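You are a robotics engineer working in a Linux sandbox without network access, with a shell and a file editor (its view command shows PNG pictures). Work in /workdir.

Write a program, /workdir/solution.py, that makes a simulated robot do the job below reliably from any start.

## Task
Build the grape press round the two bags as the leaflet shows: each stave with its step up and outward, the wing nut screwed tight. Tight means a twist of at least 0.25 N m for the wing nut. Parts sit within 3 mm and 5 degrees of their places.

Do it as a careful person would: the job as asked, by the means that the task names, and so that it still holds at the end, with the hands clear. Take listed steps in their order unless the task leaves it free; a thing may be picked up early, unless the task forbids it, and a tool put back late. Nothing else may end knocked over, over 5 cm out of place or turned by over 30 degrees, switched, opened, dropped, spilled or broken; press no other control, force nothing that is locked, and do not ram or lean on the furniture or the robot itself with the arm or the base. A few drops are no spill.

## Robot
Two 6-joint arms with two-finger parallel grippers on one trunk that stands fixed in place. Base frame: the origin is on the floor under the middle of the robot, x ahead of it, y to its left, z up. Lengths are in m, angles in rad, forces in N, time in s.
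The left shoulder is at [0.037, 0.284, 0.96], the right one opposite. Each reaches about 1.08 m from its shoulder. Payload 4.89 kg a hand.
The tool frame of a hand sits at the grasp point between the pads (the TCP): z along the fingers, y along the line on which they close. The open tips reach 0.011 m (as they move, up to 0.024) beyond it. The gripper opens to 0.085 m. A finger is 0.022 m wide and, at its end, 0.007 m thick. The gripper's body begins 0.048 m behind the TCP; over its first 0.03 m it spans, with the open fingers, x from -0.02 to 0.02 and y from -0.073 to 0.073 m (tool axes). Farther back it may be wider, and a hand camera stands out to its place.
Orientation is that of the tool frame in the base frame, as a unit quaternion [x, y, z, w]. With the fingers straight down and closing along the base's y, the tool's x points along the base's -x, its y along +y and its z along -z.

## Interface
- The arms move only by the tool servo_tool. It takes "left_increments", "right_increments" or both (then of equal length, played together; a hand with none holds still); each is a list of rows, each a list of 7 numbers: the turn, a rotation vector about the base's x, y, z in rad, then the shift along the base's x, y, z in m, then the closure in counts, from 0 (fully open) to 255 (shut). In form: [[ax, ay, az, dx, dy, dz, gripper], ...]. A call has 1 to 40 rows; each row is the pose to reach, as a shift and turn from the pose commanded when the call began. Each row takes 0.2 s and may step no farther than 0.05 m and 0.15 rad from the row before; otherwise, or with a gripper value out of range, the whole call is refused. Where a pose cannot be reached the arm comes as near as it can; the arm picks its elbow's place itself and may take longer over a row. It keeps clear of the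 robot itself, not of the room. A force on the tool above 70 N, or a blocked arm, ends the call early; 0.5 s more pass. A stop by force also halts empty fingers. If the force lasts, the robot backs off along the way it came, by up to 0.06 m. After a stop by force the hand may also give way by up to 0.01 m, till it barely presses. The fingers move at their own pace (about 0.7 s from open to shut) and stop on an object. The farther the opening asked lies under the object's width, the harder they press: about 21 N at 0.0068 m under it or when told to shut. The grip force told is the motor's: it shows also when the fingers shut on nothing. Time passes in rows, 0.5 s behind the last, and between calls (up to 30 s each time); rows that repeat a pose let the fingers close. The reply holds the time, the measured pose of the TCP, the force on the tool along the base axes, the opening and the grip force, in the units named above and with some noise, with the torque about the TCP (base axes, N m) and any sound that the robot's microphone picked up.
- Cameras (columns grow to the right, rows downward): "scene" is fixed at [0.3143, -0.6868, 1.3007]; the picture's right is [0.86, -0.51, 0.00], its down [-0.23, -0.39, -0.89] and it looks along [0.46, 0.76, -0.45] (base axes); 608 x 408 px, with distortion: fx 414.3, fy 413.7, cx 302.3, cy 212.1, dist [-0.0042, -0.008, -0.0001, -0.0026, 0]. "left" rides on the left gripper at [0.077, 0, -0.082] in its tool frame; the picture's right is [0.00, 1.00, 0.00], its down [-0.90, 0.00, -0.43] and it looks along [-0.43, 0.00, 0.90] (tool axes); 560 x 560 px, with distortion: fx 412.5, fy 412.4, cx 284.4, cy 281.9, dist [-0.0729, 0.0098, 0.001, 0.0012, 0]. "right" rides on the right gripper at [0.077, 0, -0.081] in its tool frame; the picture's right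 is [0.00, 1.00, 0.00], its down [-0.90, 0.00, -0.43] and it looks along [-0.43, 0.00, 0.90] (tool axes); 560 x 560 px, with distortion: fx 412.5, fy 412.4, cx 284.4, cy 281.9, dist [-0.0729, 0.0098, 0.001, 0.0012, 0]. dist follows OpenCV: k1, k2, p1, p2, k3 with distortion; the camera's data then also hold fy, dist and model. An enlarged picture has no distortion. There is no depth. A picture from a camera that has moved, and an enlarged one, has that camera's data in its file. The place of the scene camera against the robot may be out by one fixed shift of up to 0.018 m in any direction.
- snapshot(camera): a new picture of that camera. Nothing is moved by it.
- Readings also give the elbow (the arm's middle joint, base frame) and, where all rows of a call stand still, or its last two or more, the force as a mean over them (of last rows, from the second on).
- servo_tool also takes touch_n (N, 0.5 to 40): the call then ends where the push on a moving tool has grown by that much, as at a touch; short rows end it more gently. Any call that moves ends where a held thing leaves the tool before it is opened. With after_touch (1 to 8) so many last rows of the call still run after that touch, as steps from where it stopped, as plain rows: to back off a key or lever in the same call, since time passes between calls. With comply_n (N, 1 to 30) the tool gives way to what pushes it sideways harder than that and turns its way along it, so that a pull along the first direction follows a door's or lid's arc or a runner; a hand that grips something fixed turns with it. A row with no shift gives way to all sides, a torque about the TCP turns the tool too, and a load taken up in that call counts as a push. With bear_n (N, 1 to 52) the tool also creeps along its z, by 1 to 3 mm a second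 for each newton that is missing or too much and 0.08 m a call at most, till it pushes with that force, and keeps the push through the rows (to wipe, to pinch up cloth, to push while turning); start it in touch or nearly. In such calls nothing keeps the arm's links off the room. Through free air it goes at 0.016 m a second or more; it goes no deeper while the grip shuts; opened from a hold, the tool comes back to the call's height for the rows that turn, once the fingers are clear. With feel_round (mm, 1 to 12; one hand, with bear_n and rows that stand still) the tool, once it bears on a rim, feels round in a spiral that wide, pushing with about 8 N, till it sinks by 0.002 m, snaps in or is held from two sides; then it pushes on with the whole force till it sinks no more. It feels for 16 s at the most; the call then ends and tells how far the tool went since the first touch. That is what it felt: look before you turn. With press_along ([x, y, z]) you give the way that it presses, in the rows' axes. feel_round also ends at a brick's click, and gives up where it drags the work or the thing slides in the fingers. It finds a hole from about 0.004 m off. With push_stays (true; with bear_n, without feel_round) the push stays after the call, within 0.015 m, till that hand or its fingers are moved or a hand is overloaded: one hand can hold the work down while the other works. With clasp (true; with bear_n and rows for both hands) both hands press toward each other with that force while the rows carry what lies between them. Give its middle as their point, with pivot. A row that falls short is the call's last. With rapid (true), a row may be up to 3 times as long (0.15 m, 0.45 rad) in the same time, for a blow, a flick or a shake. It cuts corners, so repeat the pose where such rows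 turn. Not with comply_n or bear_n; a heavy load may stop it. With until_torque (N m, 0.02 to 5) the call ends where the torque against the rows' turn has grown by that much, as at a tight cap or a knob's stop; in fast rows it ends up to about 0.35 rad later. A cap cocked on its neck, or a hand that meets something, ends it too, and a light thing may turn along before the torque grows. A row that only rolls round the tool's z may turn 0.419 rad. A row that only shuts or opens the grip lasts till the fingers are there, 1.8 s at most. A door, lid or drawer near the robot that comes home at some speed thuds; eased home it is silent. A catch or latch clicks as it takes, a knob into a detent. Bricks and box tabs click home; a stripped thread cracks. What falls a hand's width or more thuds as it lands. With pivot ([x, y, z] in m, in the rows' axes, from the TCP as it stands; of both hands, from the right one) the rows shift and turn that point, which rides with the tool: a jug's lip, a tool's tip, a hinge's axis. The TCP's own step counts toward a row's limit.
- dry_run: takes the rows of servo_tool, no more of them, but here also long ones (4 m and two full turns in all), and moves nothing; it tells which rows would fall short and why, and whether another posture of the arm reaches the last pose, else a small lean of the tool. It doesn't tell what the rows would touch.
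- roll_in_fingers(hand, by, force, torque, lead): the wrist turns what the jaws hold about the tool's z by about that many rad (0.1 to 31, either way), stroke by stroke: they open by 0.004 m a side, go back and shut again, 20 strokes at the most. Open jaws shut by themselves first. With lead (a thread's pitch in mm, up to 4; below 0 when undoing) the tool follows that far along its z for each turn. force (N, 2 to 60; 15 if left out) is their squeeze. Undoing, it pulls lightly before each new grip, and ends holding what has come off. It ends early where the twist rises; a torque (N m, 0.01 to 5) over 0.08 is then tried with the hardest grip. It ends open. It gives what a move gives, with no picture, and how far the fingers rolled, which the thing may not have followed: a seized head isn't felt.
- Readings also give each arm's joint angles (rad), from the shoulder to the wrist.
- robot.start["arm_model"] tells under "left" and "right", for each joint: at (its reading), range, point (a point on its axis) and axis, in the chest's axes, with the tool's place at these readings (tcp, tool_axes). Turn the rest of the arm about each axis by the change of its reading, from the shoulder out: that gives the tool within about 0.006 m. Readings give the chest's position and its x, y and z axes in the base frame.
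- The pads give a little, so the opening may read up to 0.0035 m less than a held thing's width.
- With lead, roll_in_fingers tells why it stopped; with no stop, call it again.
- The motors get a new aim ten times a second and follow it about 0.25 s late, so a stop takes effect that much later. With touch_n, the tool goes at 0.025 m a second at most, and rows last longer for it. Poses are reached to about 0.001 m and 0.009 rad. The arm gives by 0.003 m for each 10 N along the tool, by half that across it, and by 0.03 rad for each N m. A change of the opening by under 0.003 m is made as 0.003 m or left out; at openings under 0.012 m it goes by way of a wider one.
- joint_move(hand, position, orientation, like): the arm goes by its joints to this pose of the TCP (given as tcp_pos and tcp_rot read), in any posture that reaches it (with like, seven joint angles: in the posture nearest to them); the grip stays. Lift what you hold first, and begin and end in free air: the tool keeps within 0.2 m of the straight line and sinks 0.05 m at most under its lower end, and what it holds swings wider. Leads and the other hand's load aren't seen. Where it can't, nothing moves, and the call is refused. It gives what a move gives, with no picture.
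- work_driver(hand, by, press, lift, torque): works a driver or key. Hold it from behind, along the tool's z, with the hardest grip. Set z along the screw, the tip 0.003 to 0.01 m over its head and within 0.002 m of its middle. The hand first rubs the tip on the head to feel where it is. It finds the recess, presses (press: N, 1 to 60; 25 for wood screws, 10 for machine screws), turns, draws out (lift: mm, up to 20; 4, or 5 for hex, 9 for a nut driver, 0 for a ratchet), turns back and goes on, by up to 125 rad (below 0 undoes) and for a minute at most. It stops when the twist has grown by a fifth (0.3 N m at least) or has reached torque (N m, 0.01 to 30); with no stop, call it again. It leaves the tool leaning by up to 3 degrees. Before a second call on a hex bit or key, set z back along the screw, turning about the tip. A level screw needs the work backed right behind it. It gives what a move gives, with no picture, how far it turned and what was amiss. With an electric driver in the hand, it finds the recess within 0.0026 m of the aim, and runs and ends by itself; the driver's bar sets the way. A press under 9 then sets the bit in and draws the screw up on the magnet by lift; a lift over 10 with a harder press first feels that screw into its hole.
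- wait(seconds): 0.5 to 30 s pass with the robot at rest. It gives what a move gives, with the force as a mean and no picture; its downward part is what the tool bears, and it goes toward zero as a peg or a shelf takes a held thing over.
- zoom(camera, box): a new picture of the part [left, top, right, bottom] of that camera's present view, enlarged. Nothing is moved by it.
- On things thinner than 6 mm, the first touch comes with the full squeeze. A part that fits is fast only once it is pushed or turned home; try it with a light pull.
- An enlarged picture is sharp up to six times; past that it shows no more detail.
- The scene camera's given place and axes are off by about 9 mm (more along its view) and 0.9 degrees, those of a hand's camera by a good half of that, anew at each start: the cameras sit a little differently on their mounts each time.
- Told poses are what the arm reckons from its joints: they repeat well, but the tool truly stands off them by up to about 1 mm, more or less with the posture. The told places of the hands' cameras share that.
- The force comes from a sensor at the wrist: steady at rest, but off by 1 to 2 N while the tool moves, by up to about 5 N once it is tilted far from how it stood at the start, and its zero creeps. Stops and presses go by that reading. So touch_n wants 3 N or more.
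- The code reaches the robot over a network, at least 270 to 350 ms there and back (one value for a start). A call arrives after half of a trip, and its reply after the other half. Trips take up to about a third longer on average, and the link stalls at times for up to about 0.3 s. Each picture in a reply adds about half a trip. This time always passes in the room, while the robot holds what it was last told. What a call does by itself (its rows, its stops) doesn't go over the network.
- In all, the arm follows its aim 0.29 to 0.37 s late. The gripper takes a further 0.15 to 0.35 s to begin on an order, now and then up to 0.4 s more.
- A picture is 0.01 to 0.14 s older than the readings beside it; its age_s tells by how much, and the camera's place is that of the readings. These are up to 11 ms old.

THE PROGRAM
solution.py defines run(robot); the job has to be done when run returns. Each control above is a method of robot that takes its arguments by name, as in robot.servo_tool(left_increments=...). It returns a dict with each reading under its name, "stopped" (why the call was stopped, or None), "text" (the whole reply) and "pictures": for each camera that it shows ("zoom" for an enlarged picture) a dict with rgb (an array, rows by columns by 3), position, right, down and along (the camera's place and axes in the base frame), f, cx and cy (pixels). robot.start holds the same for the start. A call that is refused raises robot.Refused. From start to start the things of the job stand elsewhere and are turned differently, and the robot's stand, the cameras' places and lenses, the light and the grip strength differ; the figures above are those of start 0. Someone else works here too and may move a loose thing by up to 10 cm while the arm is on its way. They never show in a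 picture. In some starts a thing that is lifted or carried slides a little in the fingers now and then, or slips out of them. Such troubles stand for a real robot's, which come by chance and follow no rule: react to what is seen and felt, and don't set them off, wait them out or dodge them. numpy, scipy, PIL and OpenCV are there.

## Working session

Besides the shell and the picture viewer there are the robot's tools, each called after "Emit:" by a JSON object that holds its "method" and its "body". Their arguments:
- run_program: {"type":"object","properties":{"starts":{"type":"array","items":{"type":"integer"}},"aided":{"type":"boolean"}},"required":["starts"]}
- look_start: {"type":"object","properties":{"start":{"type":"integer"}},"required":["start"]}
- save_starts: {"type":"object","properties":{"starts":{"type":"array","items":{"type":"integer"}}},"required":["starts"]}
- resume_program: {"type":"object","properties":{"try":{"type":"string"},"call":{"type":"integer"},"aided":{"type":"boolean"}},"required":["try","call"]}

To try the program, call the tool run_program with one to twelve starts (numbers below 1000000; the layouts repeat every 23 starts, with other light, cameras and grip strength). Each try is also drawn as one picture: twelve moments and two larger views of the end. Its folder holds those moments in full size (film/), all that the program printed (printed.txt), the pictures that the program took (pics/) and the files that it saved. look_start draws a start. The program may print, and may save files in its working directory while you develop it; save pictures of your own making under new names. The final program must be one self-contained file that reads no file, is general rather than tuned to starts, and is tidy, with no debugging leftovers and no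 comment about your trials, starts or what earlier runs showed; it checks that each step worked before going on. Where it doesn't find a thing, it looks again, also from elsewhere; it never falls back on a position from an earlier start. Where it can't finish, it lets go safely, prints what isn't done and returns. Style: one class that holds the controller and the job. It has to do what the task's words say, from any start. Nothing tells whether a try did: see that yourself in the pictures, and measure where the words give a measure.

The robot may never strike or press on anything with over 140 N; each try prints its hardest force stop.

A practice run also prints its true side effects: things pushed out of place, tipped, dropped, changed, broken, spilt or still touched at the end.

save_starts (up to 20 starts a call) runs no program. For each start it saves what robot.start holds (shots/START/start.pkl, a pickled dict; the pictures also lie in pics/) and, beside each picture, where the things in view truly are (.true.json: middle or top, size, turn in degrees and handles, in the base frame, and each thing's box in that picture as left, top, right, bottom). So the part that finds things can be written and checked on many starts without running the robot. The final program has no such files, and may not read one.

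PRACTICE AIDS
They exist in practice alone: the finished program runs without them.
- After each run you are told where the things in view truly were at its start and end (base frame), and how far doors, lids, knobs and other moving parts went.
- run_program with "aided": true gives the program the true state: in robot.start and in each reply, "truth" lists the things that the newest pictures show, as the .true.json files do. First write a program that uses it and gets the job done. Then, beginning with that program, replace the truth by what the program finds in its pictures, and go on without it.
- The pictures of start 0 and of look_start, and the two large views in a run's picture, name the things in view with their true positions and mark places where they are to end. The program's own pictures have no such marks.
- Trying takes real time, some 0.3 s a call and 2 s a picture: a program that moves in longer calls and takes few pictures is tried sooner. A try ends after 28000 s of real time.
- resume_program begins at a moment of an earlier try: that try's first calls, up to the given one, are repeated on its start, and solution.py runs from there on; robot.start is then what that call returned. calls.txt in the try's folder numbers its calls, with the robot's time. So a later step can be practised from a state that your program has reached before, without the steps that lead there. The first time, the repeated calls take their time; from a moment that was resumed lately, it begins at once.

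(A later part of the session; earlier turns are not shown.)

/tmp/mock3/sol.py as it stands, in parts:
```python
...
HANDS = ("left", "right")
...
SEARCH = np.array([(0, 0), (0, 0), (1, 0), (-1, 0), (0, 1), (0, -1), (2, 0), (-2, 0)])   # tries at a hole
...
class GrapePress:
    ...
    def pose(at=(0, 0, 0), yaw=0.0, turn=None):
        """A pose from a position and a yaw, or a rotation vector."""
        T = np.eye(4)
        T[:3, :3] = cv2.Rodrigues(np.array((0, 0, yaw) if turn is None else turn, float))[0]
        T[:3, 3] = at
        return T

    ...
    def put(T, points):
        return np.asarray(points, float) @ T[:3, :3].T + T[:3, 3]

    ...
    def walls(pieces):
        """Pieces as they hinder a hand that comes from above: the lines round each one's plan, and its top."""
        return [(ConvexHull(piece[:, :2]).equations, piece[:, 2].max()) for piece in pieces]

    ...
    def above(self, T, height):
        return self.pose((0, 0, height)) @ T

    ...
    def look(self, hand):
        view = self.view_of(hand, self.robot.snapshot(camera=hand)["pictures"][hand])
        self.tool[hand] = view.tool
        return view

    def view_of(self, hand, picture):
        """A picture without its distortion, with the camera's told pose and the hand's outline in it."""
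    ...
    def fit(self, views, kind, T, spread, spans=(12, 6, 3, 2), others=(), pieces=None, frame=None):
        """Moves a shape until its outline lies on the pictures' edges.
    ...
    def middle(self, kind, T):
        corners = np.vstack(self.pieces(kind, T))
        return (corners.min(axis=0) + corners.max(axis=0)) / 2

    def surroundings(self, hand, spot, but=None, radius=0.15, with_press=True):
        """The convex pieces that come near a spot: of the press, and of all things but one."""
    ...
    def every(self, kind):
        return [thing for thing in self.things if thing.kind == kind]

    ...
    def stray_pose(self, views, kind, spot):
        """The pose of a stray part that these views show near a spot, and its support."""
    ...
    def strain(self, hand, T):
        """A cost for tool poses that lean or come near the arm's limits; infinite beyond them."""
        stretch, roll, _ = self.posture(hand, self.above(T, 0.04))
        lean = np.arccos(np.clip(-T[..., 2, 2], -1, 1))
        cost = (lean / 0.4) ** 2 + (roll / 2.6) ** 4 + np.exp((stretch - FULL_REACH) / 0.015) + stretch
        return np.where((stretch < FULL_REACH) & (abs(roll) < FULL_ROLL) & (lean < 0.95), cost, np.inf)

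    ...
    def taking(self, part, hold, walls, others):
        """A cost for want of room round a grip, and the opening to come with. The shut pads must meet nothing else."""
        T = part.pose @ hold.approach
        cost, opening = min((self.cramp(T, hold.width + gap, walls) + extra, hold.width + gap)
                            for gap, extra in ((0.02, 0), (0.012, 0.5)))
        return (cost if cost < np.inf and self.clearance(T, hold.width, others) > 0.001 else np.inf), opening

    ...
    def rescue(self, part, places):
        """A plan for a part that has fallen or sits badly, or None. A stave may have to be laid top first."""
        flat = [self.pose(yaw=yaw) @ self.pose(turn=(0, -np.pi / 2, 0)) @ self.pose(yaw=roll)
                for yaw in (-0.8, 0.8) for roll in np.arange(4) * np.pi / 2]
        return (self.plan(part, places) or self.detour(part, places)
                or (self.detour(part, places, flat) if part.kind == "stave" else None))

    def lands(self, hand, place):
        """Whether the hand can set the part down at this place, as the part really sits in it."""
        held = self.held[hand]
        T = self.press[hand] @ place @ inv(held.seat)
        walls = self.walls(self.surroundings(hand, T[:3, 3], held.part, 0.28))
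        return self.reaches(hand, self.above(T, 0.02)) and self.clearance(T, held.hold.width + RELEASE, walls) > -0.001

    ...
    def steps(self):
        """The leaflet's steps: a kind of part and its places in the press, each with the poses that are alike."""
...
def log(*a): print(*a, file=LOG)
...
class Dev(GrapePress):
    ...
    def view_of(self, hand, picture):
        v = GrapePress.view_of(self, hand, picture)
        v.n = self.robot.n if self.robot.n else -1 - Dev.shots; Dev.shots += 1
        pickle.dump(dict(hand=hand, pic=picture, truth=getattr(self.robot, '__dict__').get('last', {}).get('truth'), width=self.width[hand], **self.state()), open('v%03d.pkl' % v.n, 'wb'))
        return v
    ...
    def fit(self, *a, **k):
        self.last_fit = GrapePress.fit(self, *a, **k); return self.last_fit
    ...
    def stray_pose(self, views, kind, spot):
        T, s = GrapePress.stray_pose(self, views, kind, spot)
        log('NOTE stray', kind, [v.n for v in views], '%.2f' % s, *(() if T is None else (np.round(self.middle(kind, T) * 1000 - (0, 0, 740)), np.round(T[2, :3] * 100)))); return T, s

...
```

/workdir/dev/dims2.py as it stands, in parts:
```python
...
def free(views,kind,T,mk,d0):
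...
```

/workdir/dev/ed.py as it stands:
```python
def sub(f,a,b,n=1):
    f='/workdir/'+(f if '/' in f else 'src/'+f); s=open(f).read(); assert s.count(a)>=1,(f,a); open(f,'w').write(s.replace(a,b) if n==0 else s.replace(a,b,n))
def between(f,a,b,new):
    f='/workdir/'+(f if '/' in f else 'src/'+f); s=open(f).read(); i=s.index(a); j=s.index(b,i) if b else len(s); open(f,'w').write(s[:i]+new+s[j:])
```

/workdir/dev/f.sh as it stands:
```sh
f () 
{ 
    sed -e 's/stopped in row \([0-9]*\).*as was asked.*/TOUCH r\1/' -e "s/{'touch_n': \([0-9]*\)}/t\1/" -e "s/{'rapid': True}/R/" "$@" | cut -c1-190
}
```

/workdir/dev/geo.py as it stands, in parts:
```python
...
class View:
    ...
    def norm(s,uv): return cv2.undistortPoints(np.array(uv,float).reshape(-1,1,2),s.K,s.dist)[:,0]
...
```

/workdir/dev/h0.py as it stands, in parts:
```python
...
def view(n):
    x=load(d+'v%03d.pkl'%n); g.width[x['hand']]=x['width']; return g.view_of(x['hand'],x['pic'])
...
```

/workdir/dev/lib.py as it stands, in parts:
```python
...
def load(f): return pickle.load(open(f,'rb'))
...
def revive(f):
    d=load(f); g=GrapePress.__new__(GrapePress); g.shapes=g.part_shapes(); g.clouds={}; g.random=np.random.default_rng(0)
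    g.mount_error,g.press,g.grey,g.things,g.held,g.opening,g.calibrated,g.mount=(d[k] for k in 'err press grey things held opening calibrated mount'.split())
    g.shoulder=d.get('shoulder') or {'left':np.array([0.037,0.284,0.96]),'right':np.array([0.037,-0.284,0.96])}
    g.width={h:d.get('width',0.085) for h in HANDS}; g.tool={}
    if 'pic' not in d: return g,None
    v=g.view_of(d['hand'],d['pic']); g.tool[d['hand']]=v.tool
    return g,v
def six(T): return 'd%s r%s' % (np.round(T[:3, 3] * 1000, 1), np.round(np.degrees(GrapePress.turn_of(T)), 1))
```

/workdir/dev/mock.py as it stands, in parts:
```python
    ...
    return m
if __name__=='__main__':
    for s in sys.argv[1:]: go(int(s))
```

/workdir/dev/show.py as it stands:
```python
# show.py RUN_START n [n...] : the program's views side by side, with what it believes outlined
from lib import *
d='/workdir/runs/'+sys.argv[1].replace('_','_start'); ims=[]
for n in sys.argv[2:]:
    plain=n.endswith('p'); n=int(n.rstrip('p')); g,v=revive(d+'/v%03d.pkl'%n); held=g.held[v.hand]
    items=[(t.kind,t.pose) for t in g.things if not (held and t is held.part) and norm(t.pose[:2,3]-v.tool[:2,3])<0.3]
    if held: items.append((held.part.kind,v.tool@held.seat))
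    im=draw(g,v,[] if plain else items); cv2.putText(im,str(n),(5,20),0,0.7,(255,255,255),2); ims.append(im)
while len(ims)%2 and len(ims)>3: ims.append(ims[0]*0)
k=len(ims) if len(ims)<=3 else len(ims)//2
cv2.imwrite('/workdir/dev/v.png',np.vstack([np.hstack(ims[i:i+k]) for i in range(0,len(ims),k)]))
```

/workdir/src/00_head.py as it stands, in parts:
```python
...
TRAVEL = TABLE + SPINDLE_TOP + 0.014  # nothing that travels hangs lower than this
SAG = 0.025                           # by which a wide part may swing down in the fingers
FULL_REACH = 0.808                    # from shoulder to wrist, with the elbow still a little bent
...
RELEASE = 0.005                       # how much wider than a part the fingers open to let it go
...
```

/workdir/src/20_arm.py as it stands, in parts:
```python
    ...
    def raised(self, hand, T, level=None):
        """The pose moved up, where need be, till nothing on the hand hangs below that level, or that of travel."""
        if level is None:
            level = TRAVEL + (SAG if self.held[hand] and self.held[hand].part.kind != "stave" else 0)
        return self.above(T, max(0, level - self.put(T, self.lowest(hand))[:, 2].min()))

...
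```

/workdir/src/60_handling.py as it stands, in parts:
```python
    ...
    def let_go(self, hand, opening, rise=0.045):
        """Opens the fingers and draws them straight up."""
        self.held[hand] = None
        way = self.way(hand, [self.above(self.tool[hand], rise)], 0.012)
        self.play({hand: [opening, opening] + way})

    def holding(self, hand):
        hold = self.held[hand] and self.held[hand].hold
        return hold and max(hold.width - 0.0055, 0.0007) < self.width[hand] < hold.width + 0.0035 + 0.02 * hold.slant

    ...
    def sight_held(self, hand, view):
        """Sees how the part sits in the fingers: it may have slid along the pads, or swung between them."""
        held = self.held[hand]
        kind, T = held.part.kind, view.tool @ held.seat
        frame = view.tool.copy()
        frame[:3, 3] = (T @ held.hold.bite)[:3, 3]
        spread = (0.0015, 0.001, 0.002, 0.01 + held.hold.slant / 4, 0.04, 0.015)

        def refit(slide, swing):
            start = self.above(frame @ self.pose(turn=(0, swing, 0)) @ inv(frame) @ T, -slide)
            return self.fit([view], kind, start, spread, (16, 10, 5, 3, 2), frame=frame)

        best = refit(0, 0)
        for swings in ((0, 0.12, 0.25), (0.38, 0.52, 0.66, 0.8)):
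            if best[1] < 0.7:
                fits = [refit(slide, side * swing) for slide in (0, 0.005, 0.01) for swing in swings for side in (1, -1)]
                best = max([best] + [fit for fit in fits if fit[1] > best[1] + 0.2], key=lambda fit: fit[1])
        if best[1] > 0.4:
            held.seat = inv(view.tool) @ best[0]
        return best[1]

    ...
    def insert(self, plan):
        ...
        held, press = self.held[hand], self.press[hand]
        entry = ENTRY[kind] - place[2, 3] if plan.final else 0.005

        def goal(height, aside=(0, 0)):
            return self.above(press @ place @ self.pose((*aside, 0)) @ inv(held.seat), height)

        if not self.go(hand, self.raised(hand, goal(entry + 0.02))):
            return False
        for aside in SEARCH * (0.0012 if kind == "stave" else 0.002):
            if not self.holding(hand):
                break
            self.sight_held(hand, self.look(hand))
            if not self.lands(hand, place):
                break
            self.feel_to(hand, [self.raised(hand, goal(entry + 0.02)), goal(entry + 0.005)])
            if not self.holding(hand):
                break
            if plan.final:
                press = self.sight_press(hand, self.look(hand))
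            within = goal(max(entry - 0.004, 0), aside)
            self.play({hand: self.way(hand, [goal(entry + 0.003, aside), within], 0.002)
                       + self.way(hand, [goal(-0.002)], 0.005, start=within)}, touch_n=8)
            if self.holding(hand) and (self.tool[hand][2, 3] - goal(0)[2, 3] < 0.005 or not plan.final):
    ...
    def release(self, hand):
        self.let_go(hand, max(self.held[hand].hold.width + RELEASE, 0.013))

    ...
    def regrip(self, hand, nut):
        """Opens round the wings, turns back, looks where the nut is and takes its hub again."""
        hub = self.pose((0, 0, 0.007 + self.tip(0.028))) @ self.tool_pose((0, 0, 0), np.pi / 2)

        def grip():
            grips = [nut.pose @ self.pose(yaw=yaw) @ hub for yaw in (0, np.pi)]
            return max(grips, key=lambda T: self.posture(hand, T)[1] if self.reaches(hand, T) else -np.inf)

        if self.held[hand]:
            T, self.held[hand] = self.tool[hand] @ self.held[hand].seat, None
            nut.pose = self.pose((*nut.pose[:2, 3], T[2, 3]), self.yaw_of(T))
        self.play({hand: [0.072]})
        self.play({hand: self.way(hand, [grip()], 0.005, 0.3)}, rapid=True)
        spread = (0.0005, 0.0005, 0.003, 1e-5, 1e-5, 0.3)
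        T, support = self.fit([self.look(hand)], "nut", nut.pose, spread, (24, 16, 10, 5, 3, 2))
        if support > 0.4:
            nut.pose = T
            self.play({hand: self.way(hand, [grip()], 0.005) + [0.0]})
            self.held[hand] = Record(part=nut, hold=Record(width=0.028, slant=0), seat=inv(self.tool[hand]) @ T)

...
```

```bash
cd /workdir/dev; cat > sh.py <<'E'
from lib import *
import time
def trial(g,view,hand,loose,stages):
    held=g.held[hand]; kind,T=held.part.kind,view.tool@held.seat
    frame=view.tool.copy(); frame[:3,3]=(T@held.hold.bite)[:3,3]
    spread=np.array((0.0015,0.001,0.002,0.01+held.hold.slant/4,0.04,0.015))
    def refit(slide,swing,k):
        start=g.above(frame@g.pose(turn=(0,swing,0))@inv(frame)@T,-slide)
        return g.fit([view],kind,start,spread*k,(16,10,5,3,2) if k==1 else (24,16,10,5,3,2),frame=frame)
    best=refit(0,0,1); out=['%.2f'%best[1]]
    for slides,swings in stages:
        fits=[refit(s,w,loose) for s in slides for w in swings]
        b=max(fits,key=lambda f:f[1]); F=frame
        out.append('%.2f %s'%(b[1],six(inv(F)@b[0]@inv(T)@F)))
    return out
for run,n in [('014_start0',29),('014_start8',41),('014_start8',47),('014_start8',83),('014_start8',101),('014_start0',89),('014_start0',115),('014_start2',94)]:
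    g,v=revive(f'/workdir/runs/{run}/v{n:03d}.pkl')
    for loose in (1,3,5):
        print(run,n,loose,*trial(g,v,v.hand,loose,[((0,0.005,0.01),(0,.15,-.15)),((0.018,0.026,0.034),(0,0.2,-0.2))]),sep=' | ')
E
OMP_NUM_THREADS=1 python3 sh.py 2>&1 | sed 's/  */ /g'
```

```text
014_start0 | 29 | 1 | 0.24 | 0.28 d[-5.1 1.5 11.2] r[0. 2.4 0.3] | 0.43 d[-10.8 0.6 32.2] r[-0.4 13.2 2.4]
014_start0 | 29 | 3 | 0.24 | 0.90 d[-15.1 -2.4 25.5] r[-1.6 -1.2 7.8] | 0.93 d[-15.7 -2.4 25.2] r[-1.2 -3.2 7.8]
014_start0 | 29 | 5 | 0.24 | 0.93 d[-15.5 -2.4 25.3] r[-1.6 -2.7 7.9] | 0.92 d[-15.4 -2.4 26.1] r[-1.8 -0.9 8. ]
014_start8 | 41 | 1 | 0.37 | 0.56 d[-1.3 -0.9 10.1] r[ 0. -6.5 -1.1] | 0.50 d[-1.8 -1.8 16.2] r[ 0.1 -0.3 -0.3]
014_start8 | 41 | 3 | 0.37 | 0.85 d[4.1 2. 1.6] r[ 2.1 -5.7 -8. ] | 0.77 d[4.1 1.1 4.8] r[ 3.3 1. -5.9]
014_start8 | 41 | 5 | 0.37 | 0.83 d[4.1 1.9 1.1] r[ 2.7 -6.4 -8. ] | 0.84 d[4.1 1.8 1.3] r[ 2.8 -6. -8. ]
014_start8 | 47 | 1 | 0.58 | 0.61 d[1.1 0. 4.2] r[ 0. 1.3 -0.2] | 0.47 d[-6.1 -1.7 24.5] r[ 0. 12.2 -0.4]
014_start8 | 47 | 3 | 0.58 | 0.82 d[ 5.6 2.6 -8.2] r[ 2.7 -4.8 -6.2] | 0.60 d[ 2.2 -0.7 5.2] r[ 0.1 -1. -1.2]
014_start8 | 47 | 5 | 0.58 | 0.82 d[ 5.6 2.4 -9.5] r[ 3.8 -6.2 -6.1] | 0.74 d[ 5.8 2.9 -5.2] r[ 1.7 0.1 -6.2]
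014_start8 | 83 | 1 | 0.69 | 0.71 d[ 0.5 0.1 -2.9] r[ 0.3 -7. -2. ] | 0.44 d[-6.6 -1.8 22.6] r[ 0. 12.5 -0.2]
014_start8 | 83 | 3 | 0.69 | 0.79 d[ 0.8 0.2 -6.3] r[ 1.4 -10.2 -2.6] | 0.73 d[ 1.1 -0.1 1.3] r[-0.2 -1.5 -2. ]
014_start8 | 83 | 5 | 0.69 | 0.79 d[ 0.7 -0.2 -6.6] r[ 2.3 -10.7 -2.3] | 0.76 d[ 0.8 0.2 -3.8] r[ 0.9 -7.4 -2.6]
014_start8 | 101 | 1 | 0.82 | 0.83 d[-0.4 -0.4 0.9] r[ 0.2 -0.4 -0.1] | 0.53 d[-3.9 -2.4 15.3] r[-0.1 9.7 0. ]
014_start8 | 101 | 3 | 0.82 | 0.83 d[-0. -0.7 0.3] r[ 1. -0.4 0.1] | 0.82 d[-0.1 -0.8 0.6] r[ 1.2 -0.2 0.1]
014_start8 | 101 | 5 | 0.82 | 0.82 d[ 0.1 -0.9 0.2] r[ 1.4 -0.3 0.2] | 0.81 d[ 0.1 -1. 0.3] r[ 1.6 -0.2 0.3]
014_start0 | 89 | 1 | 0.68 | 0.72 d[-0.1 -0.4 0.9] r[ 0.1 0.7 -0.5] | 0.53 d[-0.3 -1.3 14.9] r[-0.5 14.3 0.2]
014_start0 | 89 | 3 | 0.68 | 0.75 d[-0. -0.6 0.4] r[ 0.8 0.2 -0.5] | 0.76 d[-0.1 -0.6 0.5] r[ 0.8 0.2 -0.4]
014_start0 | 89 | 5 | 0.68 | 0.75 d[-0.1 -0.9 0.2] r[ 1.4 -0.3 -0.2] | 0.75 d[-0.1 -0.9 0.4] r[ 1.3 0.1 -0.3]
014_start0 | 115 | 1 | 0.70 | 0.77 d[-1.3 -0.1 0. ] r[-0.1 -3.7 -0.7] | 0.62 d[-2.2 0.6 17. ] r[ 0.1 13.1 0.4]
014_start0 | 115 | 3 | 0.70 | 0.78 d[ 1.1 -0.2 0.4] r[-1.9 1.5 0.5] | 0.76 d[ 1.2 -0.3 0.7] r[-1.8 2. 0.6]
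014_start0 | 115 | 5 | 0.70 | 0.78 d[1.2 0.5 0.2] r[-3.6 1. 0.3] | 0.78 d[ 1.3 -0.4 1.1] r[-1.9 2.6 0.7]
014_start2 | 94 | 1 | 0.39 | 0.89 d[ 0.3 -0.5 6.3] r[ 0.1 0.9 -0.1] | 0.31 d[-1.2 -1.4 13.7] r[ 0.2 -2.2 -0.1]
014_start2 | 94 | 3 | 0.39 | 0.91 d[ 0.5 -0.4 6.5] r[ 0.1 -0.3 -1. ] | 0.90 d[ 0.6 -0.4 6.5] r[ 0.1 -0.4 -1.1]
014_start2 | 94 | 5 | 0.39 | 0.92 d[ 0.5 -0.4 6.5] r[ 0.1 -0.2 -1.5] | 0.90 d[ 0.5 -0.5 6.4] r[-0. -0.2 -1.7]
```

```bash
cd /workdir/dev; . ./f.sh; f ../runs/014_start14/log.txt | awk '/TAKE #35/{p=1} /TAKE #7[0-9]/{p=0} p' | grep -v " R z3[56789]" | cut -c1-170 | head -40; echo; f ../runs/014_start19/log.txt | awk '/TAKE #(3[0-9]|4[0-9])/{p=1} /#49 /{p=0} p' | cut -c1-170 | head -24;  f ../runs/014_start8/log.txt | awk '/TAKE #119/{p=1} /#134 /{p=0} p' | cut -c1-170 | tail -12
```

```text
TAKE #35 bag [ 760. -109.] right cost 27.8 bite [29.  0. 40.] lean 14 slant -14 to d[ -97.4 -182.9    0. ] r[  0.    0.  135.1]
  #36 82.4s r R z125.5 miss [ 0.4 -1.1 -0.2] [0.1 0.4 0. ] F [ 0.   0.3 -0.2] T [-2.  0.  2.] w61.2 
  #38 87.1s r t6 z51.2 miss [-0.4 -0.4  0.3] [-0.1 -0.1 -0.1] F [-0.1  0.5  0.4] T [-7.  0.  0.] w60.9 
  #39 89.2s r  z52.5  F [-2.1 -1.   2.9] T [-13.  21.   0.] w49.6 
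  #40 91.8s r  z96.5 miss [ 0.1 -0.1 -1. ] [-0. -0.  0.] F [-0.4  0.  -0.3] T [ 0. -6. -1.] w61.2 
  took False moved d[ 0.9  0.6 -0. ] r[-0.   0.  -1.3] support 0.87
FOUND #47 {'rack': 2, 'board': 2, 'block': 1, 'bag': 2, 'hoop': 1, 'nut': 1, 'stave': 12} kept 22111112
TAKE #47 bag [ 759. -109.] right cost 27.2 bite [29.  0. 40.] lean 14 slant -14 to d[ -97.4 -182.9    0. ] r[  0.    0.  135.1]
  #49 112.2s r R z119.8 miss [ 0.9 -0.3 -0. ] [ 0.3 -0.  -0.4] F [ 0.7 -0.6  0.1] T [ 8. 10.  3.] w61.2 
  #51 116.7s r t6 z51.1 miss [-0.2 -0.1  0.2] [-0.2  0.4  0.1] F [ 0.2 -0.4  0.2] T [4. 4. 5.] w61.2 
  #52 118.8s r  z52.4  F [-2.3  0.8  3.6] T [ 9. 31.  1.] w49.6 
  #53 121.9s r  z95.7 miss [ 1.   0.2 -1.7] [-0.2 -0.3  0. ] F [-0.1  0.  -0.7] T [ 0. -4. -1.] w60.9 
  took False moved d[ 1.1  0.4 -0. ] r[-0.   0.  -0.4] support 0.88
FOUND #60 {'rack': 2, 'board': 2, 'block': 1, 'bag': 2, 'hoop': 1, 'nut': 1, 'stave': 12} kept 22111112
TAKE #60 bag [ 759. -110.] right cost 24.1 bite [29. 22. 56.] lean 16 slant -7 to d[ -97.4 -182.9    0. ] r[  0.    0.  135.1]
  #62 144.2s r R z115.9 miss [ 0.2  0.1 -0.5] [ 0.   0.1 -0.3] F [ 0.3 -0.6  0.7] T [4. 6. 2.] w52.0 
  #64 147.9s r t6 z68.5 miss [-0.  -0.8 -0.1] [0.  0.1 0.1] F [-0.2 -0.6  0.3] T [ 5. -2.  2.] w52.0 
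  #65 150.1s r  z68.8  F [ 0.4 -0.3  0.3] T [6. 3. 3.] w42.0 
  #66 152.7s r  z97.8 miss [ 0.3  1.  -1. ] [-0.1  0.1  0. ] F [ 0.2 -0.5 -2.2] T [1. 3. 0.] w42.0 
  took True moved d[ 0.9 -0.5 -0. ] r[-0.   0.  -0.4] support 0.91
  #67 155.5s r R z288.9 miss [-0.5 -0.3  0.1] [0.  0.1 0.2] F [ 0.8 -0.7 -2.2] T [ 7. 13.  6.] w42.0 
  held v68 d[-0.3  0.6  0.4] r[1.3 0.  0. ] origin [-0.2 -0.8 -0.1] support 0.82
  #70 166.7s r t6 z79.4 miss [ 0.2 -0.   0.2] [-0.3  0.2 -0.1] F [ 0.  -0.2 -1.4] T [-2.  8.  2.] w42.0 
  #71 169.1s r t8 z69.0 miss [-0.3 -0.   1.8] [ 0.  -0.2 -0.1] F [0.5 0.7 1.4] T [ 1. -8.  6.] w42.0 
  #72 171.7s r  z112.4 miss [-0.5 -0.3 -1.6] [ 0.1  0.2 -0.1] F [ 0.3 -0.5 -0.3] T [5. 3. 2.] w45.2 

TAKE #36 bag [1043. -274.] right cost 26.7 bite [29.  0. 40.] lean 14 slant 14 to d[ -96.7 -267.4    0. ] r[  -0.    -0.  -134.9]
  #37 79.1s r R z124.9 miss [ 0.9 -0.5 -0.8] [-0.2  0.   0.2] F [ 0.9  0.5 -0.5] T [-6. 11. -3.] w60.8 
  #39 83.6s r t6 z51.4 miss [-0.2 -0.6  0.5] [ 0.3 -0.2 -0. ] F [1.3 0.4 0. ] T [-6. 17.  0.] w60.8 
  #40 85.7s r  z53.0  F [ 0.5 -1.1  2.3] T [-10.  30.   3.] w49.0 
  #41 87.4s r  z81.6 miss [ 0.2 -0.5 -1.4] [ 0.1 -0.1  0. ] F [ 1.1  0.6 -2.3] T [-8. 15. -2.] w49.0 
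  took True moved d[-0.1 -0.5  0. ] r[-0.   0.   2.8] support 0.94
  #42 91.0s r R z272.9 miss [ 0.2  0.1 -0.1] [ 0.4 -0.  -0.3] F [ 0.5  0.6 -2.6] T [-5.  5. -3.] w49.0 
  held v43 d[-0.1 -0.  -1.1] r[-4.   0.3  0.4] origin [-0.1  3.1 -2.5] support 0.82
  #45 101.9s r t6 z62.2 miss [-0.2 -0.2  0.1] [0.2 0.  0.1] F [ 0.5  0.1 -2.1] T [0. 7. 0.] w49.0 
  #46 104.2s r t8 z52.1 miss [0.3 0.  2. ] [ 0.3 -0.1  0.1] F [-0.5 -0.4  2. ] T [-1.  1. -3.] w48.6 
  #47 106.3s r  z75.8 miss [ -0.1   0.2 -21.3] [-0.6 -0.1 -0. ] F [ 0.4  0.7 -0.5] T [-7.  3. -4.] w45.2 stopped in row 5 (right hand): the held thing left the tool; the 
TAKE #47 bag [ 694. -217.] right cost 6.9 bite [29. 24. 40.] lean 10 slant 0 to d[-0.6  0.  34. ] r[  0.   0. 180.]
  #48 109.5s r R z119.9 miss [-0.3 -0.4 -0.2] [0.1 0.  0.1] F [-0.3 -0.3 -0.2] T [ 5. -5. -4.] w59.3 
  #50 113.9s r t6 z52.8 miss [ 0.5 -0.1  0.5] [ 0.2 -0.1 -0.2] F [-0.8 -0.6 -0.1] T [  7. -11.  -6.] w59.3 
  #51 116.2s r  z52.9  F [-0.7 -0.3 -0.1] T [12. -3. -7.] w39.1 
  #52 118.0s r  z83.3 miss [-0.2 -0.1  0.4] [-0.1  0.   0. ] F [-0.2 -0.2 -2.8] T [-1. -8. -3.] w39.1 
  took True moved d[-1.5 -1.8 -0. ] r[-0.   0.   1.4] support 0.91
  #53 121.4s r R z272.4 miss [-0.1  0.2 -0.5] [-0.3  0.2 -0.1] F [-0.1 -0.4 -2.5] T [ 0. -4.  0.] w39.1 
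  held v54 d[-0.3  0.3  0.5] r[-0.2  0.9  0.4] origin [0.2 0.6 0.1] support 0.75
  #55 129.6s r t6 z111.4 miss [ 1.  -0.7 -0.6] [ 0.1 -0.2  0. ] F [ 0.4  0.1 -2.2] T [-7.  5.  0.] w39.1 
  press v56 d[ 0.3 -0.2 -0. ] r[ 0.  0. -0.]
  #57 132.8s r t8 z87.3 miss [ 0.2 -0.2  1.8] [ 0.6 -0.2  0.1] F [-0.5 -0.9  1.7] T [18. -7.  1.] w39.1 
  #58 135.3s r  z130.7 miss [-0.2 -0.2 -1.6] [-0.5 -0.   0. ] F [ 0.2 -0.1 -0.7] T [ 4.  1. -3.] w44.5 
  seated 0.90 d[-0.4 -0.   0. ] r[-0.4  0.7  0.4] True
  #123 333.0s r t6 z60.7 miss [-0.2  0.5  0.6] [ 0.3 -0.1 -0.1] F [-1.5  0.5 -1. ] T [  2. -21. -14.] w60.3 
  #124 335.5s r  z61.8  F [ 0.3 -1.6  1.5] T [  7. -22. -12.] w42.9 
  #125 337.4s r  z90.2 miss [-0.1  0.9 -1.6] [-0.2  0.2 -0. ] F [-1.3  0.4 -4.2] T [  7. -21. -14.] w42.2 
  took True moved d[ 0.9 -0.6 -0. ] r[0. 0. 1.] support 0.88
  #126 340.8s r R z280.4 miss [-0.1 -0.4  0.3] [-0.2 -0.1  0.1] F [-1.3  0.1 -3.5] T [  2. -20. -13.] w42.2 
  held v127 d[-1.6  1.5 -0.9] r[2.  0.2 0.8] origin [-1.1 -0.2 -1.6] support 0.70
  #128 344.9s r R z281.1 miss [-0.4  1.2  0.6] [ 0.1 -0.1  0.2] F [-1.8  0.8 -3.7] T [ -5. -25. -19.] w42.2 
  held v129 d[0.3 0.4 0. ] r[ 1.2 -0.7  0.2] origin [-0.4 -0.7 -0.1] support 0.74
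  #131 356.4s r t6 z70.7 miss [-0.4 -0.3 -0.2] [-0.1 -0.1 -0.1] F [-1.3  0.6 -2.9] T [ -8. -16. -12.] w42.2 
  #132 358.9s r t8 z62.9 miss [ 0.7 -0.2  4. ] [ 0.3  0.  -0.1] F [-1.6  0.6 -0.7] T [  4. -21. -19.] w41.4 TOUCH r6
  #133 361.2s r  z107.3 miss [-0.7  0.6 -0.6] [-0.2 -0.   0.1] F [-1.5 -0.1 -1.5] T [ 10. -22. -13.] w44.8 
TAKE #133 bag [ 741. -260.] right cost 7.0 bite [29. 22. 40.] lean 10 slant 0 to d[-0.6  0.  34. ] r[  0.   0. 180.]
```

```bash
cd /workdir/dev; python3 - <<'E'
from ed import *
sub('60_handling.py','hold.width + 0.0035 + 0.02 * hold.slant','hold.width + 0.0035 + 0.04 * hold.slant')
sub('60_handling.py','''        self.let_go(hand, max(self.held[hand].hold.width + RELEASE, 0.013))''','''        self.let_go(hand, max(self.held[hand].hold.width, self.width[hand], 0.008) + RELEASE)''')
between('60_handling.py','        spread = (0.0015, 0.001, 0.002, 0.01 + held','        if best[1] > 0.4:','''        firm = np.array((0.0015, 0.001, 0.002, 0.01 + held.hold.slant / 4, 0.04, 0.015))
        loose = firm * (3.5 if held.hold.width > 0.02 else (3.5, 1, 3.5, 1, 3.5, 1))

        def refit(slide, swing):
            start = self.above(frame @ self.pose(turn=(0, swing, 0)) @ inv(frame) @ T, -slide)
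            return self.fit([view], kind, start, loose, (24, 16, 10, 5, 3, 2), frame=frame)

        best = self.fit([view], kind, T, firm, (16, 10, 5, 3, 2), frame=frame)
        for slides, swings in (((0, 0.01), (0, 0.15, -0.15)), ((0.02, 0.03), (0, 0.2, -0.2)),
                               ((0, 0.01), (0.35, -0.35, 0.55, -0.55, 0.75, -0.75))):
            if best[1] < 0.7:
                fits = [refit(slide, swing) for slide in slides for swing in swings]
                best = max([best] + [fit for fit in fits if fit[1] > best[1] + 0.15], key=lambda fit: fit[1])
''')
sub('20_arm.py','''            level = TRAVEL + (SAG if self.held[hand] and self.held[hand].part.kind != "stave" else 0)''','''            level = TRAVEL + (0 if self.held[hand] and self.held[hand].part.kind == "stave" else SAG)''')
sub('00_head.py','# by which a wide part may swing down in the fingers','# more, for a bare hand or a wide part, which may swing down')
sub('60_handling.py','''        spread = (0.0005, 0.0005, 0.003, 1e-5, 1e-5, 0.3)
        T, support = self.fit([self.look(hand)], "nut", nut.pose, spread, (24, 16, 10, 5, 3, 2))
''','''        view, spread = self.look(hand), (0.0005, 0.0005, 0.003, 1e-5, 1e-5, 0.3)
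        T, support = max((self.fit([view], "nut", nut.pose @ self.pose(yaw=yaw), spread, (24, 16, 10, 5, 3, 2))
                          for yaw in np.arange(6) * np.pi / 6), key=lambda fit: fit[1])
''')
E
sed -n '/def sight_held/,/return best/p' ../src/60_handling.py; cat ../src/45_strays.py
```

```text
    def sight_held(self, hand, view):
        """Sees how the part sits in the fingers: it may have slid along the pads, or swung between them."""
        held = self.held[hand]
        kind, T = held.part.kind, view.tool @ held.seat
        frame = view.tool.copy()
        frame[:3, 3] = (T @ held.hold.bite)[:3, 3]
        firm = np.array((0.0015, 0.001, 0.002, 0.01 + held.hold.slant / 4, 0.04, 0.015))
        loose = firm * (3.5 if held.hold.width > 0.02 else (3.5, 1, 3.5, 1, 3.5, 1))

        def refit(slide, swing):
            start = self.above(frame @ self.pose(turn=(0, swing, 0)) @ inv(frame) @ T, -slide)
            return self.fit([view], kind, start, loose, (24, 16, 10, 5, 3, 2), frame=frame)

        best = self.fit([view], kind, T, firm, (16, 10, 5, 3, 2), frame=frame)
        for slides, swings in (((0, 0.01), (0, 0.15, -0.15)), ((0.02, 0.03), (0, 0.2, -0.2)),
                               ((0, 0.01), (0.35, -0.35, 0.55, -0.55, 0.75, -0.75))):
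            if best[1] < 0.7:
                fits = [refit(slide, swing) for slide in slides for swing in swings]
                best = max([best] + [fit for fit in fits if fit[1] > best[1] + 0.15], key=lambda fit: fit[1])
        if best[1] > 0.4:
            held.seat = inv(view.tool) @ best[0]
        return best[1]
    # ------------------------------------------------------------------ finding what has fallen

    def evidence(self, view, kind):
        """Three maps of a view: where it has a kind's colour that no known thing accounts for, where it has
        another colour, and how high the known things there are. The floor and the leaflet count for nothing."""
        likeness = self.colours(view)[COLOUR[kind]]
        alike, tops = np.zeros(likeness.shape, np.uint8), np.zeros(likeness.shape)
        for other, T in [("press", self.press[view.hand])] + [(thing.kind, thing.pose) for thing in self.things]:
            for piece in self.pieces(other, T):
                mask = self.render(view, [piece])
                tops = np.maximum(tops, mask * piece[:, 2].max())
                alike |= mask * (COLOUR[other] == COLOUR[kind])
        camera, pixels = self.camera(view), np.dstack(np.indices(tops.shape)[::-1])
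        rays = np.dstack([(pixels - view.middle) / view.focus, np.ones(tops.shape)]) @ camera[:3, :3].T
        ahead = camera[0, 3] + rays[..., 0] * (camera[2, 3] - TABLE) / np.maximum(-rays[..., 2], 1e-3)
        counts = (ahead > TABLE_EDGE) & (ahead < LEAFLET) & ~view.hidden
        new = likeness * (1 - cv2.dilate(alike, np.ones((5, 5), np.uint8)))
        return np.dstack([new * counts, (1 - likeness) * ~view.hidden, tops]).astype(np.float32)

    def skin(self, kind, count):
        """Points spread evenly over a part's faces, and the normals there."""
        faces = np.vstack([piece[ConvexHull(piece).simplices] for piece in self.shapes[kind]])
        normals = np.cross(faces[:, 1] - faces[:, 0], faces[:, 2] - faces[:, 0])
        areas = norm(normals, axis=1)
        picks = self.random.choice(len(faces), count, p=areas / areas.sum())
        shares = self.random.dirichlet(np.ones(3), count)
        return (shares[..., None] * faces[picks]).sum(axis=1), normals[picks] / areas[picks, None]

    def guesses(self, views, kind, area, step):
        """Poses, however tilted, at which a part would cover unexplained patches of its colour; the best first."""
        middle = self.middle(kind, np.eye(4))
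        skin, normals = self.skin(kind, 200)
        maps = [self.evidence(view, kind) for view in views]

        def gain(view, image, points):
            new, other, tops = np.moveaxis(self.sample(image, self.project(view, points)), -1, 0)
            return new - other * (points[..., 2] > tops)

        def score(turns, spots):
            points = (skin - middle) @ turns.as_matrix().transpose(0, 2, 1) + spots[:, None]
            foot = points[..., 2].min(axis=1) - TABLE
            total = -np.where(foot < 0, -100 * foot, foot)
            for view, image in zip(views, maps):
                sight = turns.inv().apply(view.told[:3, 3] - spots)
                facing = abs(sight @ normals.T) / norm(sight, axis=1, keepdims=True)
                total += 2 * (facing * gain(view, image, points)).mean(axis=1)
            return total

        cells = np.vstack([self.table_grid(area, step, height) for height in np.arange(0.005, 0.13, 1.5 * step)])
        weights = sum(gain(view, image, cells) for view, image in zip(views, maps)).clip(0).ravel().astype(float) ** 3 + 1e-9
        spots = self.random.choice(cells.reshape(-1, 3), 3000, p=weights / weights.sum())
        turns = Rotation.from_quat(self.random.normal(size=(len(spots), 4)))
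        scores = score(turns, spots)
        for count, size in ((600, 1), (300, 0.6), (150, 0.35), (80, 0.2), (40, 0.1)):
            best = np.argsort(-scores)[:count]
            turns, spots, scores = turns[best], spots[best], scores[best]
            for _ in range(30):
                jolt = self.random.normal(size=(count, 6)) * size * (self.random.random((count, 6)) < 0.5)
                tried = Rotation.from_rotvec(0.4 * jolt[:, 3:]) * turns, spots + 0.01 * jolt[:, :3]
                gained = score(*tried)
                better = (gained > scores)[:, None]
                turns = Rotation.from_quat(np.where(better, tried[0].as_quat(), turns.as_quat()))
                spots, scores = np.where(better, tried[1], spots), np.maximum(gained, scores)
        return [self.pose(spots[k], turn=turns[k].as_rotvec()) @ self.pose(-middle)
                for k in np.argsort(-scores) if scores[k] > 0.15]

    def settled(self, kind, T):
        """The pose, made exact where the part evidently lies with a face on the table."""
        corners = np.vstack(self.pieces(kind, T))
        hull, middle = ConvexHull(corners), self.middle(kind, T)
        sides = np.diff(corners[hull.simplices], axis=1)
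        areas = norm(np.cross(sides[:, 0], sides[:, 1]), axis=1) * (hull.equations[:, 2] < -0.995)
        if corners[:, 2].min() > TABLE + 0.003 or not areas.any():
            return T
        normal = hull.equations[np.argmax(areas), :3]
        T = self.pose(middle, turn=np.cross(normal, (0, 0, -1))) @ self.pose(-middle) @ T
        return self.above(T, TABLE - np.vstack(self.pieces(kind, T))[:, 2].min())

    def stray_pose(self, views, kind, spot):
        """The pose of a stray part that these views show near a spot, and its support."""
        others = self.surroundings(views[0].hand, spot, radius=0.2)
        middle = self.pose(self.middle(kind, np.eye(4)))

        def best_of(starts):
            fits = [self.fit(views, kind, T, (0.005,) * 3 + (0.15,) * 3, (10, 6, 3, 2, 2), others) for T in starts]
            return max(fits, key=lambda fit: fit[1])

        def turned(T, count):
            return [T @ middle @ self.pose(turn=(flip, 0, 0)) @ self.pose(yaw=k * 2 * np.pi / count) @ inv(middle)
                    for flip in (0, np.pi) for k in range(count)]

        starts = []
        for T in self.guesses(views, kind, (spot[0] - 0.08, spot[0] + 0.08, spot[1] - 0.08, spot[1] + 0.08), 0.004):
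            if not any(self.near(T @ middle, other @ middle, 0.008, 0.35) for other in starts):
                starts.append(T)
        if not starts:
            return None, 0.0
        T, _ = best_of(starts[:5])
        T, _ = best_of(turned(T, 8))
        T, support = best_of(turned(T, 2))
        return self.settled(kind, T), support

    def close_views(self, spot):
        """Views of a spot from above and from four sides."""
        hand = min(HANDS, key=lambda hand: norm(spot - self.shoulder[hand]))
        heading, views = self.posture(hand, self.tool_pose(spot))[2], []
        self.opening[hand] = OPEN
        for yaw, back in ((-2.2, 0.08), (-0.8, 0.1), (0, -0.03), (0.8, 0.1), (2.2, 0.08)):
            self.go(hand, self.facing(spot, heading + yaw, TRAVEL + 0.02, back))
            views.append(self.look(hand))
        return views

    def hunt(self, views, kind, spot=None):
        """Looks closely for the missing parts of a kind: at a given spot, then wherever the views hint at one."""
        spots, tried = [] if spot is None else [spot], []
        while self.missing(kind) and len(tried) < 3:
            spots = spots or [self.middle(kind, T) for T in self.guesses(views, kind, AREA, 0.008)]
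            spots = [spot for spot in spots if all(norm((spot - other)[:2]) > 0.04 for other in tried)]
            if not spots:
                break
            T, support = self.stray_pose(self.close_views(spots[0]), kind, spots[0])
            if support > SURE:
                self.things.append(Record(kind=kind, pose=T, placed=False))
            else:
                tried.append(spots[0])
            spots = []

    def look_round(self, lost=None, views=None):
        """Brings the list of things up to date, looking from other places too while one is missing."""
        self.forget(lost)
        for shift in SHIFTS:
            views = views or self.survey(shift)
            self.review(views)
            self.find_parts(views)
            for kind in [kind for kind in COUNT if kind != "rack"]:
                self.hunt(views, kind, self.middle(kind, lost.pose) if lost and lost.kind == kind else None)
            if not any(map(self.missing, COUNT)):
                break
            views = None
```

```bash
cd /workdir/dev; python3 - <<'E'
from ed import *
sub('60_handling.py','''        for aside in SEARCH * (0.0012 if kind == "stave" else 0.002):
            if not self.holding(hand):
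                break
            self.sight_held(hand, self.look(hand))
            if not self.lands(hand, place):
                break
''','''        for count, aside in enumerate(SEARCH * (0.0012 if kind == "stave" else 0.002)):
            if not self.holding(hand):
                break
            seen = self.sight_held(hand, self.look(hand)) > 0.4
            if count > 1 and not seen or not self.lands(hand, place):
                break
''')
E
cat > hs.py <<'E'
from lib import *
import re
for d in sorted(glob.glob('/workdir/runs/014_start*')):
    for l in open(d+'/log.txt'):
        m=re.match(r'NOTE stray stave \[(.*?)\] ([\d.]+) \[(.*?)\] \[(.*?)\]',l)
        if not m: continue
        vs=[int(x) for x in m[1].split(',')]; mid=np.array([float(x) for x in m[3].split()]); up=[float(x) for x in m[4].split()]
        if up[2]>99.5: continue
        tr=[t for n in vs for t in (load(d+'/v%03d.pkl'%n)['truth'] or []) if 'stave' in t['name']]
        t=min(tr,key=lambda t:norm(np.array(t['centre'])*1000-(0,0,740)-mid))
        print(d[-8:],vs[0],m[2],mid,up,'err',np.round(np.array(t['centre'])*1000-(0,0,740)-mid),{k:t[k] for k in t if k not in('name','centre','box','handles')})
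E
OMP_NUM_THREADS=1 python3 hs.py | cut -c1-260
```

```text
_start19 254 0.96 [ 833. -201.   72.] [-13.0, 22.0, 97.0] err [-3.  0.  0.] {'size': [0.025, 0.01, 0.108], 'yaw': -31.0, 'tilt': 15, 'foot_top_z': [0.757, 0.868]}
4_start2 247 0.93 [ 782. -274.   71.] [-17.0, 16.0, 97.0] err [ 0. -3.  0.] {'size': [0.025, 0.01, 0.108], 'yaw': -2.0, 'tilt': 13, 'foot_top_z': [0.756, 0.866]}
4_start2 277 0.94 [ 837. -144.   23.] [-92.0, -0.0, -40.0] err [ 1. -1. -3.] {'size': [0.025, 0.01, 0.108], 'yaw': 87.0, 'tilt': 113, 'foot_top_z': [0.734, 0.786]}
4_start2 304 0.96 [774. 358.  71.] [-36.0, 1.0, 93.0] err [0. 3. 1.] {'size': [0.025, 0.01, 0.108], 'yaw': 180.0, 'tilt': 21, 'foot_top_z': [0.759, 0.864]}
4_start4 263 0.96 [837. 556.  19.] [-95.0, 13.0, -30.0] err [ 0.  0. -2.] {'size': [0.025, 0.01, 0.108], 'yaw': 177.0, 'tilt': 107, 'foot_top_z': [0.735, 0.78]}
4_start4 317 0.96 [767. 375.  71.] [-18.0, -20.0, 96.0] err [0. 3. 1.] {'size': [0.025, 0.01, 0.108], 'yaw': 155.0, 'tilt': 15, 'foot_top_z': [0.757, 0.867]}
4_start5 235 0.91 [837. 444.  14.] [-98.0, 0.0, -21.0] err [-1.  0. -3.] {'size': [0.025, 0.01, 0.108], 'yaw': 103.0, 'tilt': 101, 'foot_top_z': [0.735, 0.767]}
4_start7 242 0.97 [716. 323.  22.] [-93.0, -3.0, -37.0] err [ 0. -1. -2.] {'size': [0.025, 0.01, 0.108], 'yaw': -81.0, 'tilt': 112, 'foot_top_z': [0.734, 0.785]}
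4_start7 323 0.96 [ 796. -322.   72.] [-11.0, -23.0, 97.0] err [ 0. -2.  1.] {'size': [0.025, 0.01, 0.108], 'yaw': -11.0, 'tilt': 15, 'foot_top_z': [0.757, 0.868]}
```

```bash
cd /workdir/dev; cat > rs.py <<'E'
from lib import *
import re,time
for d in sorted(glob.glob('/workdir/runs/014_start*')):
    for l in open(d+'/log.txt'):
        m=re.match(r'NOTE stray stave \[(.*?)\] ([\d.]+) \[(.*?)\] \[(.*?)\]',l)
        if not m: continue
        vs=[int(x) for x in m[1].split(',')]; mid=np.array([float(x) for x in m[3].split()])/1000+(0,0,0.74); up=[float(x) for x in m[4].split()]
        if up[2]>99.5: continue
        later=[f for f in sorted(glob.glob(d+'/[sv][0-9]*.pkl'),key=lambda f:int(f[-7:-4])) if int(f[-7:-4])>=vs[-1] and not f.endswith('v%03d.pkl'%vs[-1])]
        if later: g,_=revive(later[0]); part=min(g.every('stave'),key=lambda t:norm(g.middle('stave',t.pose)-mid))
        else:
            g,v=revive(d+'/v%03d.pkl'%vs[-1]); views=[g.view_of(x['hand'],x['pic']) for x in (load(d+'/v%03d.pkl'%n) for n in vs)]
            T,s=g.stray_pose(views,'stave',mid); part=Record(kind='stave',pose=T,placed=False); g.things.append(part)
        g.things=[t for t in g.things if not (t.placed and t.kind!='bag')]
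        out=[]
        for k in (0,4,8):
            t0=time.time(); p=g.rescue(part,g.steps()[1][1][k])
            out.append('none' if not p else '%s c%.0f %s z%.0f w%.0f'%(p.hand[0],p.cost,'final' if p.final else 'up%.1f'%p.place[2,2],p.hold.bite[2,3]*1000,p.hold.width*1000)); out[-1]+=' (%.0fs)'%(time.time()-t0)
        print(d[-8:],vs[0],np.round(g.middle('stave',part.pose)*1000),up,out,flush=True)
E
OMP_NUM_THREADS=1 timeout 570 python3 rs.py | cut -c1-260
```

```text
_start19 254 [ 833. -201.  812.] [-13.0, 22.0, 97.0] ['r c6 final z94 w6 (0s)', 'r c9 final z96 w25 (0s)', 'l c7 final z94 w6 (0s)']
4_start2 247 [ 782. -274.  811.] [-17.0, 16.0, 97.0] ['r c2 final z94 w6 (0s)', 'r c8 final z96 w25 (0s)', 'r c3 final z94 w6 (0s)']
4_start2 277 [ 837. -144.  763.] [-92.0, -0.0, -40.0] ['none (1s)', 'none (1s)', 'none (1s)']
4_start2 304 [774. 358. 811.] [-36.0, 1.0, 93.0] ['l c13 up1.0 z38 w25 (1s)', 'l c13 up1.0 z38 w25 (1s)', 'l c13 up1.0 z38 w25 (1s)']
4_start4 263 [837. 556. 759.] [-95.0, 13.0, -30.0] ['none (2s)', 'none (1s)', 'none (1s)']
4_start4 317 [767. 375. 811.] [-18.0, -20.0, 96.0] ['l c9 final z96 w25 (0s)', 'l c9 final z96 w25 (0s)', 'l c9 final z96 w25 (0s)']
4_start5 235 [837. 444. 754.] [-98.0, 0.0, -21.0] ['l c31 up0.0 z70 w25 (2s)', 'l c30 up0.0 z70 w25 (1s)', 'l c30 up0.0 z70 w25 (1s)']
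4_start7 242 [716. 323. 762.] [-93.0, -3.0, -37.0] ['none (2s)', 'none (1s)', 'none (1s)']
4_start7 323 [ 796. -322.  812.] [-11.0, -23.0, 97.0] ['r c5 final z94 w6 (0s)', 'r c9 final z96 w25 (0s)', 'r c6 final z94 w6 (0s)']
```

```bash
cd /workdir/dev; cat > rs2.py <<'E'
from lib import *
import re,time,collections
def case(d,n):
    l=[l for l in open(d+'/log.txt') if l.startswith('NOTE stray stave [%d'%n)][0]
    m=re.match(r'NOTE stray stave \[(.*?)\] ([\d.]+) \[(.*?)\] \[(.*?)\]',l)
    vs=[int(x) for x in m[1].split(',')]; mid=np.array([float(x) for x in m[3].split()])/1000+(0,0,0.74)
    later=[f for f in sorted(glob.glob(d+'/[sv][0-9]*.pkl'),key=lambda f:int(f[-7:-4])) if int(f[-7:-4])>=vs[-1] and not f.endswith('v%03d.pkl'%vs[-1])]
    g,_=revive(later[0]); part=min(g.every('stave'),key=lambda t:norm(g.middle('stave',t.pose)-mid))
    g.things=[t for t in g.things if not (t.placed and t.kind!='bag')]
    return g,part
if __name__=='__main__':
  for s,n in ((2,277),(4,263),(7,242)):
    g,part=case(f'/workdir/runs/014_start{s}',n)
    print(s,np.round(part.pose[:3,:3],2).tolist(),[np.round(g.put(part.pose,(0,0,z))*1000-(0,0,740)) for z in (0,0.108)])
    holds=g.holds(part,True); near=g.walls(g.surroundings("left",part.pose[:3,3],radius=0.28)); beside=g.walls(g.surroundings("left",g.middle(part.kind,part.pose),part,0.08))
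    ok=collections.Counter(); free=collections.Counter()
    for h in holds:
        c=g.taking(part,h,near,beside)[0]; key=(round(h.bite[2,3]*1000),round(h.width*1000))
        free[key]+=c<np.inf; ok[key]+= c<np.inf and any(np.isfinite(g.strain(hand,part.pose@h.approach)) for hand in HANDS)
    print(len(holds),dict(free),dict(ok))
E
OMP_NUM_THREADS=1 timeout 570 python3 rs2.py | cut -c1-360; rm -f v.png; OMP_NUM_THREADS=1 python3 show.py 014_2 277p 281p 285p
```

```text
2 [[-0.4, 0.05, 0.92], [0.02, 1.0, -0.05], [-0.92, -0.0, -0.4]] [array([ 788., -141.,   42.]), array([ 887., -147.,   -1.])]
126 {(70, 25): 21, (54, 25): np.int64(26), (38, 25): 8} {(70, 25): 9, (54, 25): 16, (38, 25): 0}
4 [[-0.14, -0.99, 0.01], [-0.29, 0.05, 0.95], [-0.95, 0.13, -0.3]] [array([837., 504.,  32.]), array([838., 607.,   0.])]
126 {(70, 25): 0, (54, 25): np.int64(28), (38, 25): 26} {(70, 25): 0, (54, 25): 28, (38, 25): 26}
7 [[0.37, 0.14, -0.92], [0.08, -0.99, -0.12], [-0.93, -0.03, -0.37]] [array([766., 329.,  40.]), array([666., 316.,  -1.])]
126 {(70, 25): 21, (54, 25): np.int64(26), (38, 25): 8} {(70, 25): 16, (54, 25): 18, (38, 25): 8}
```

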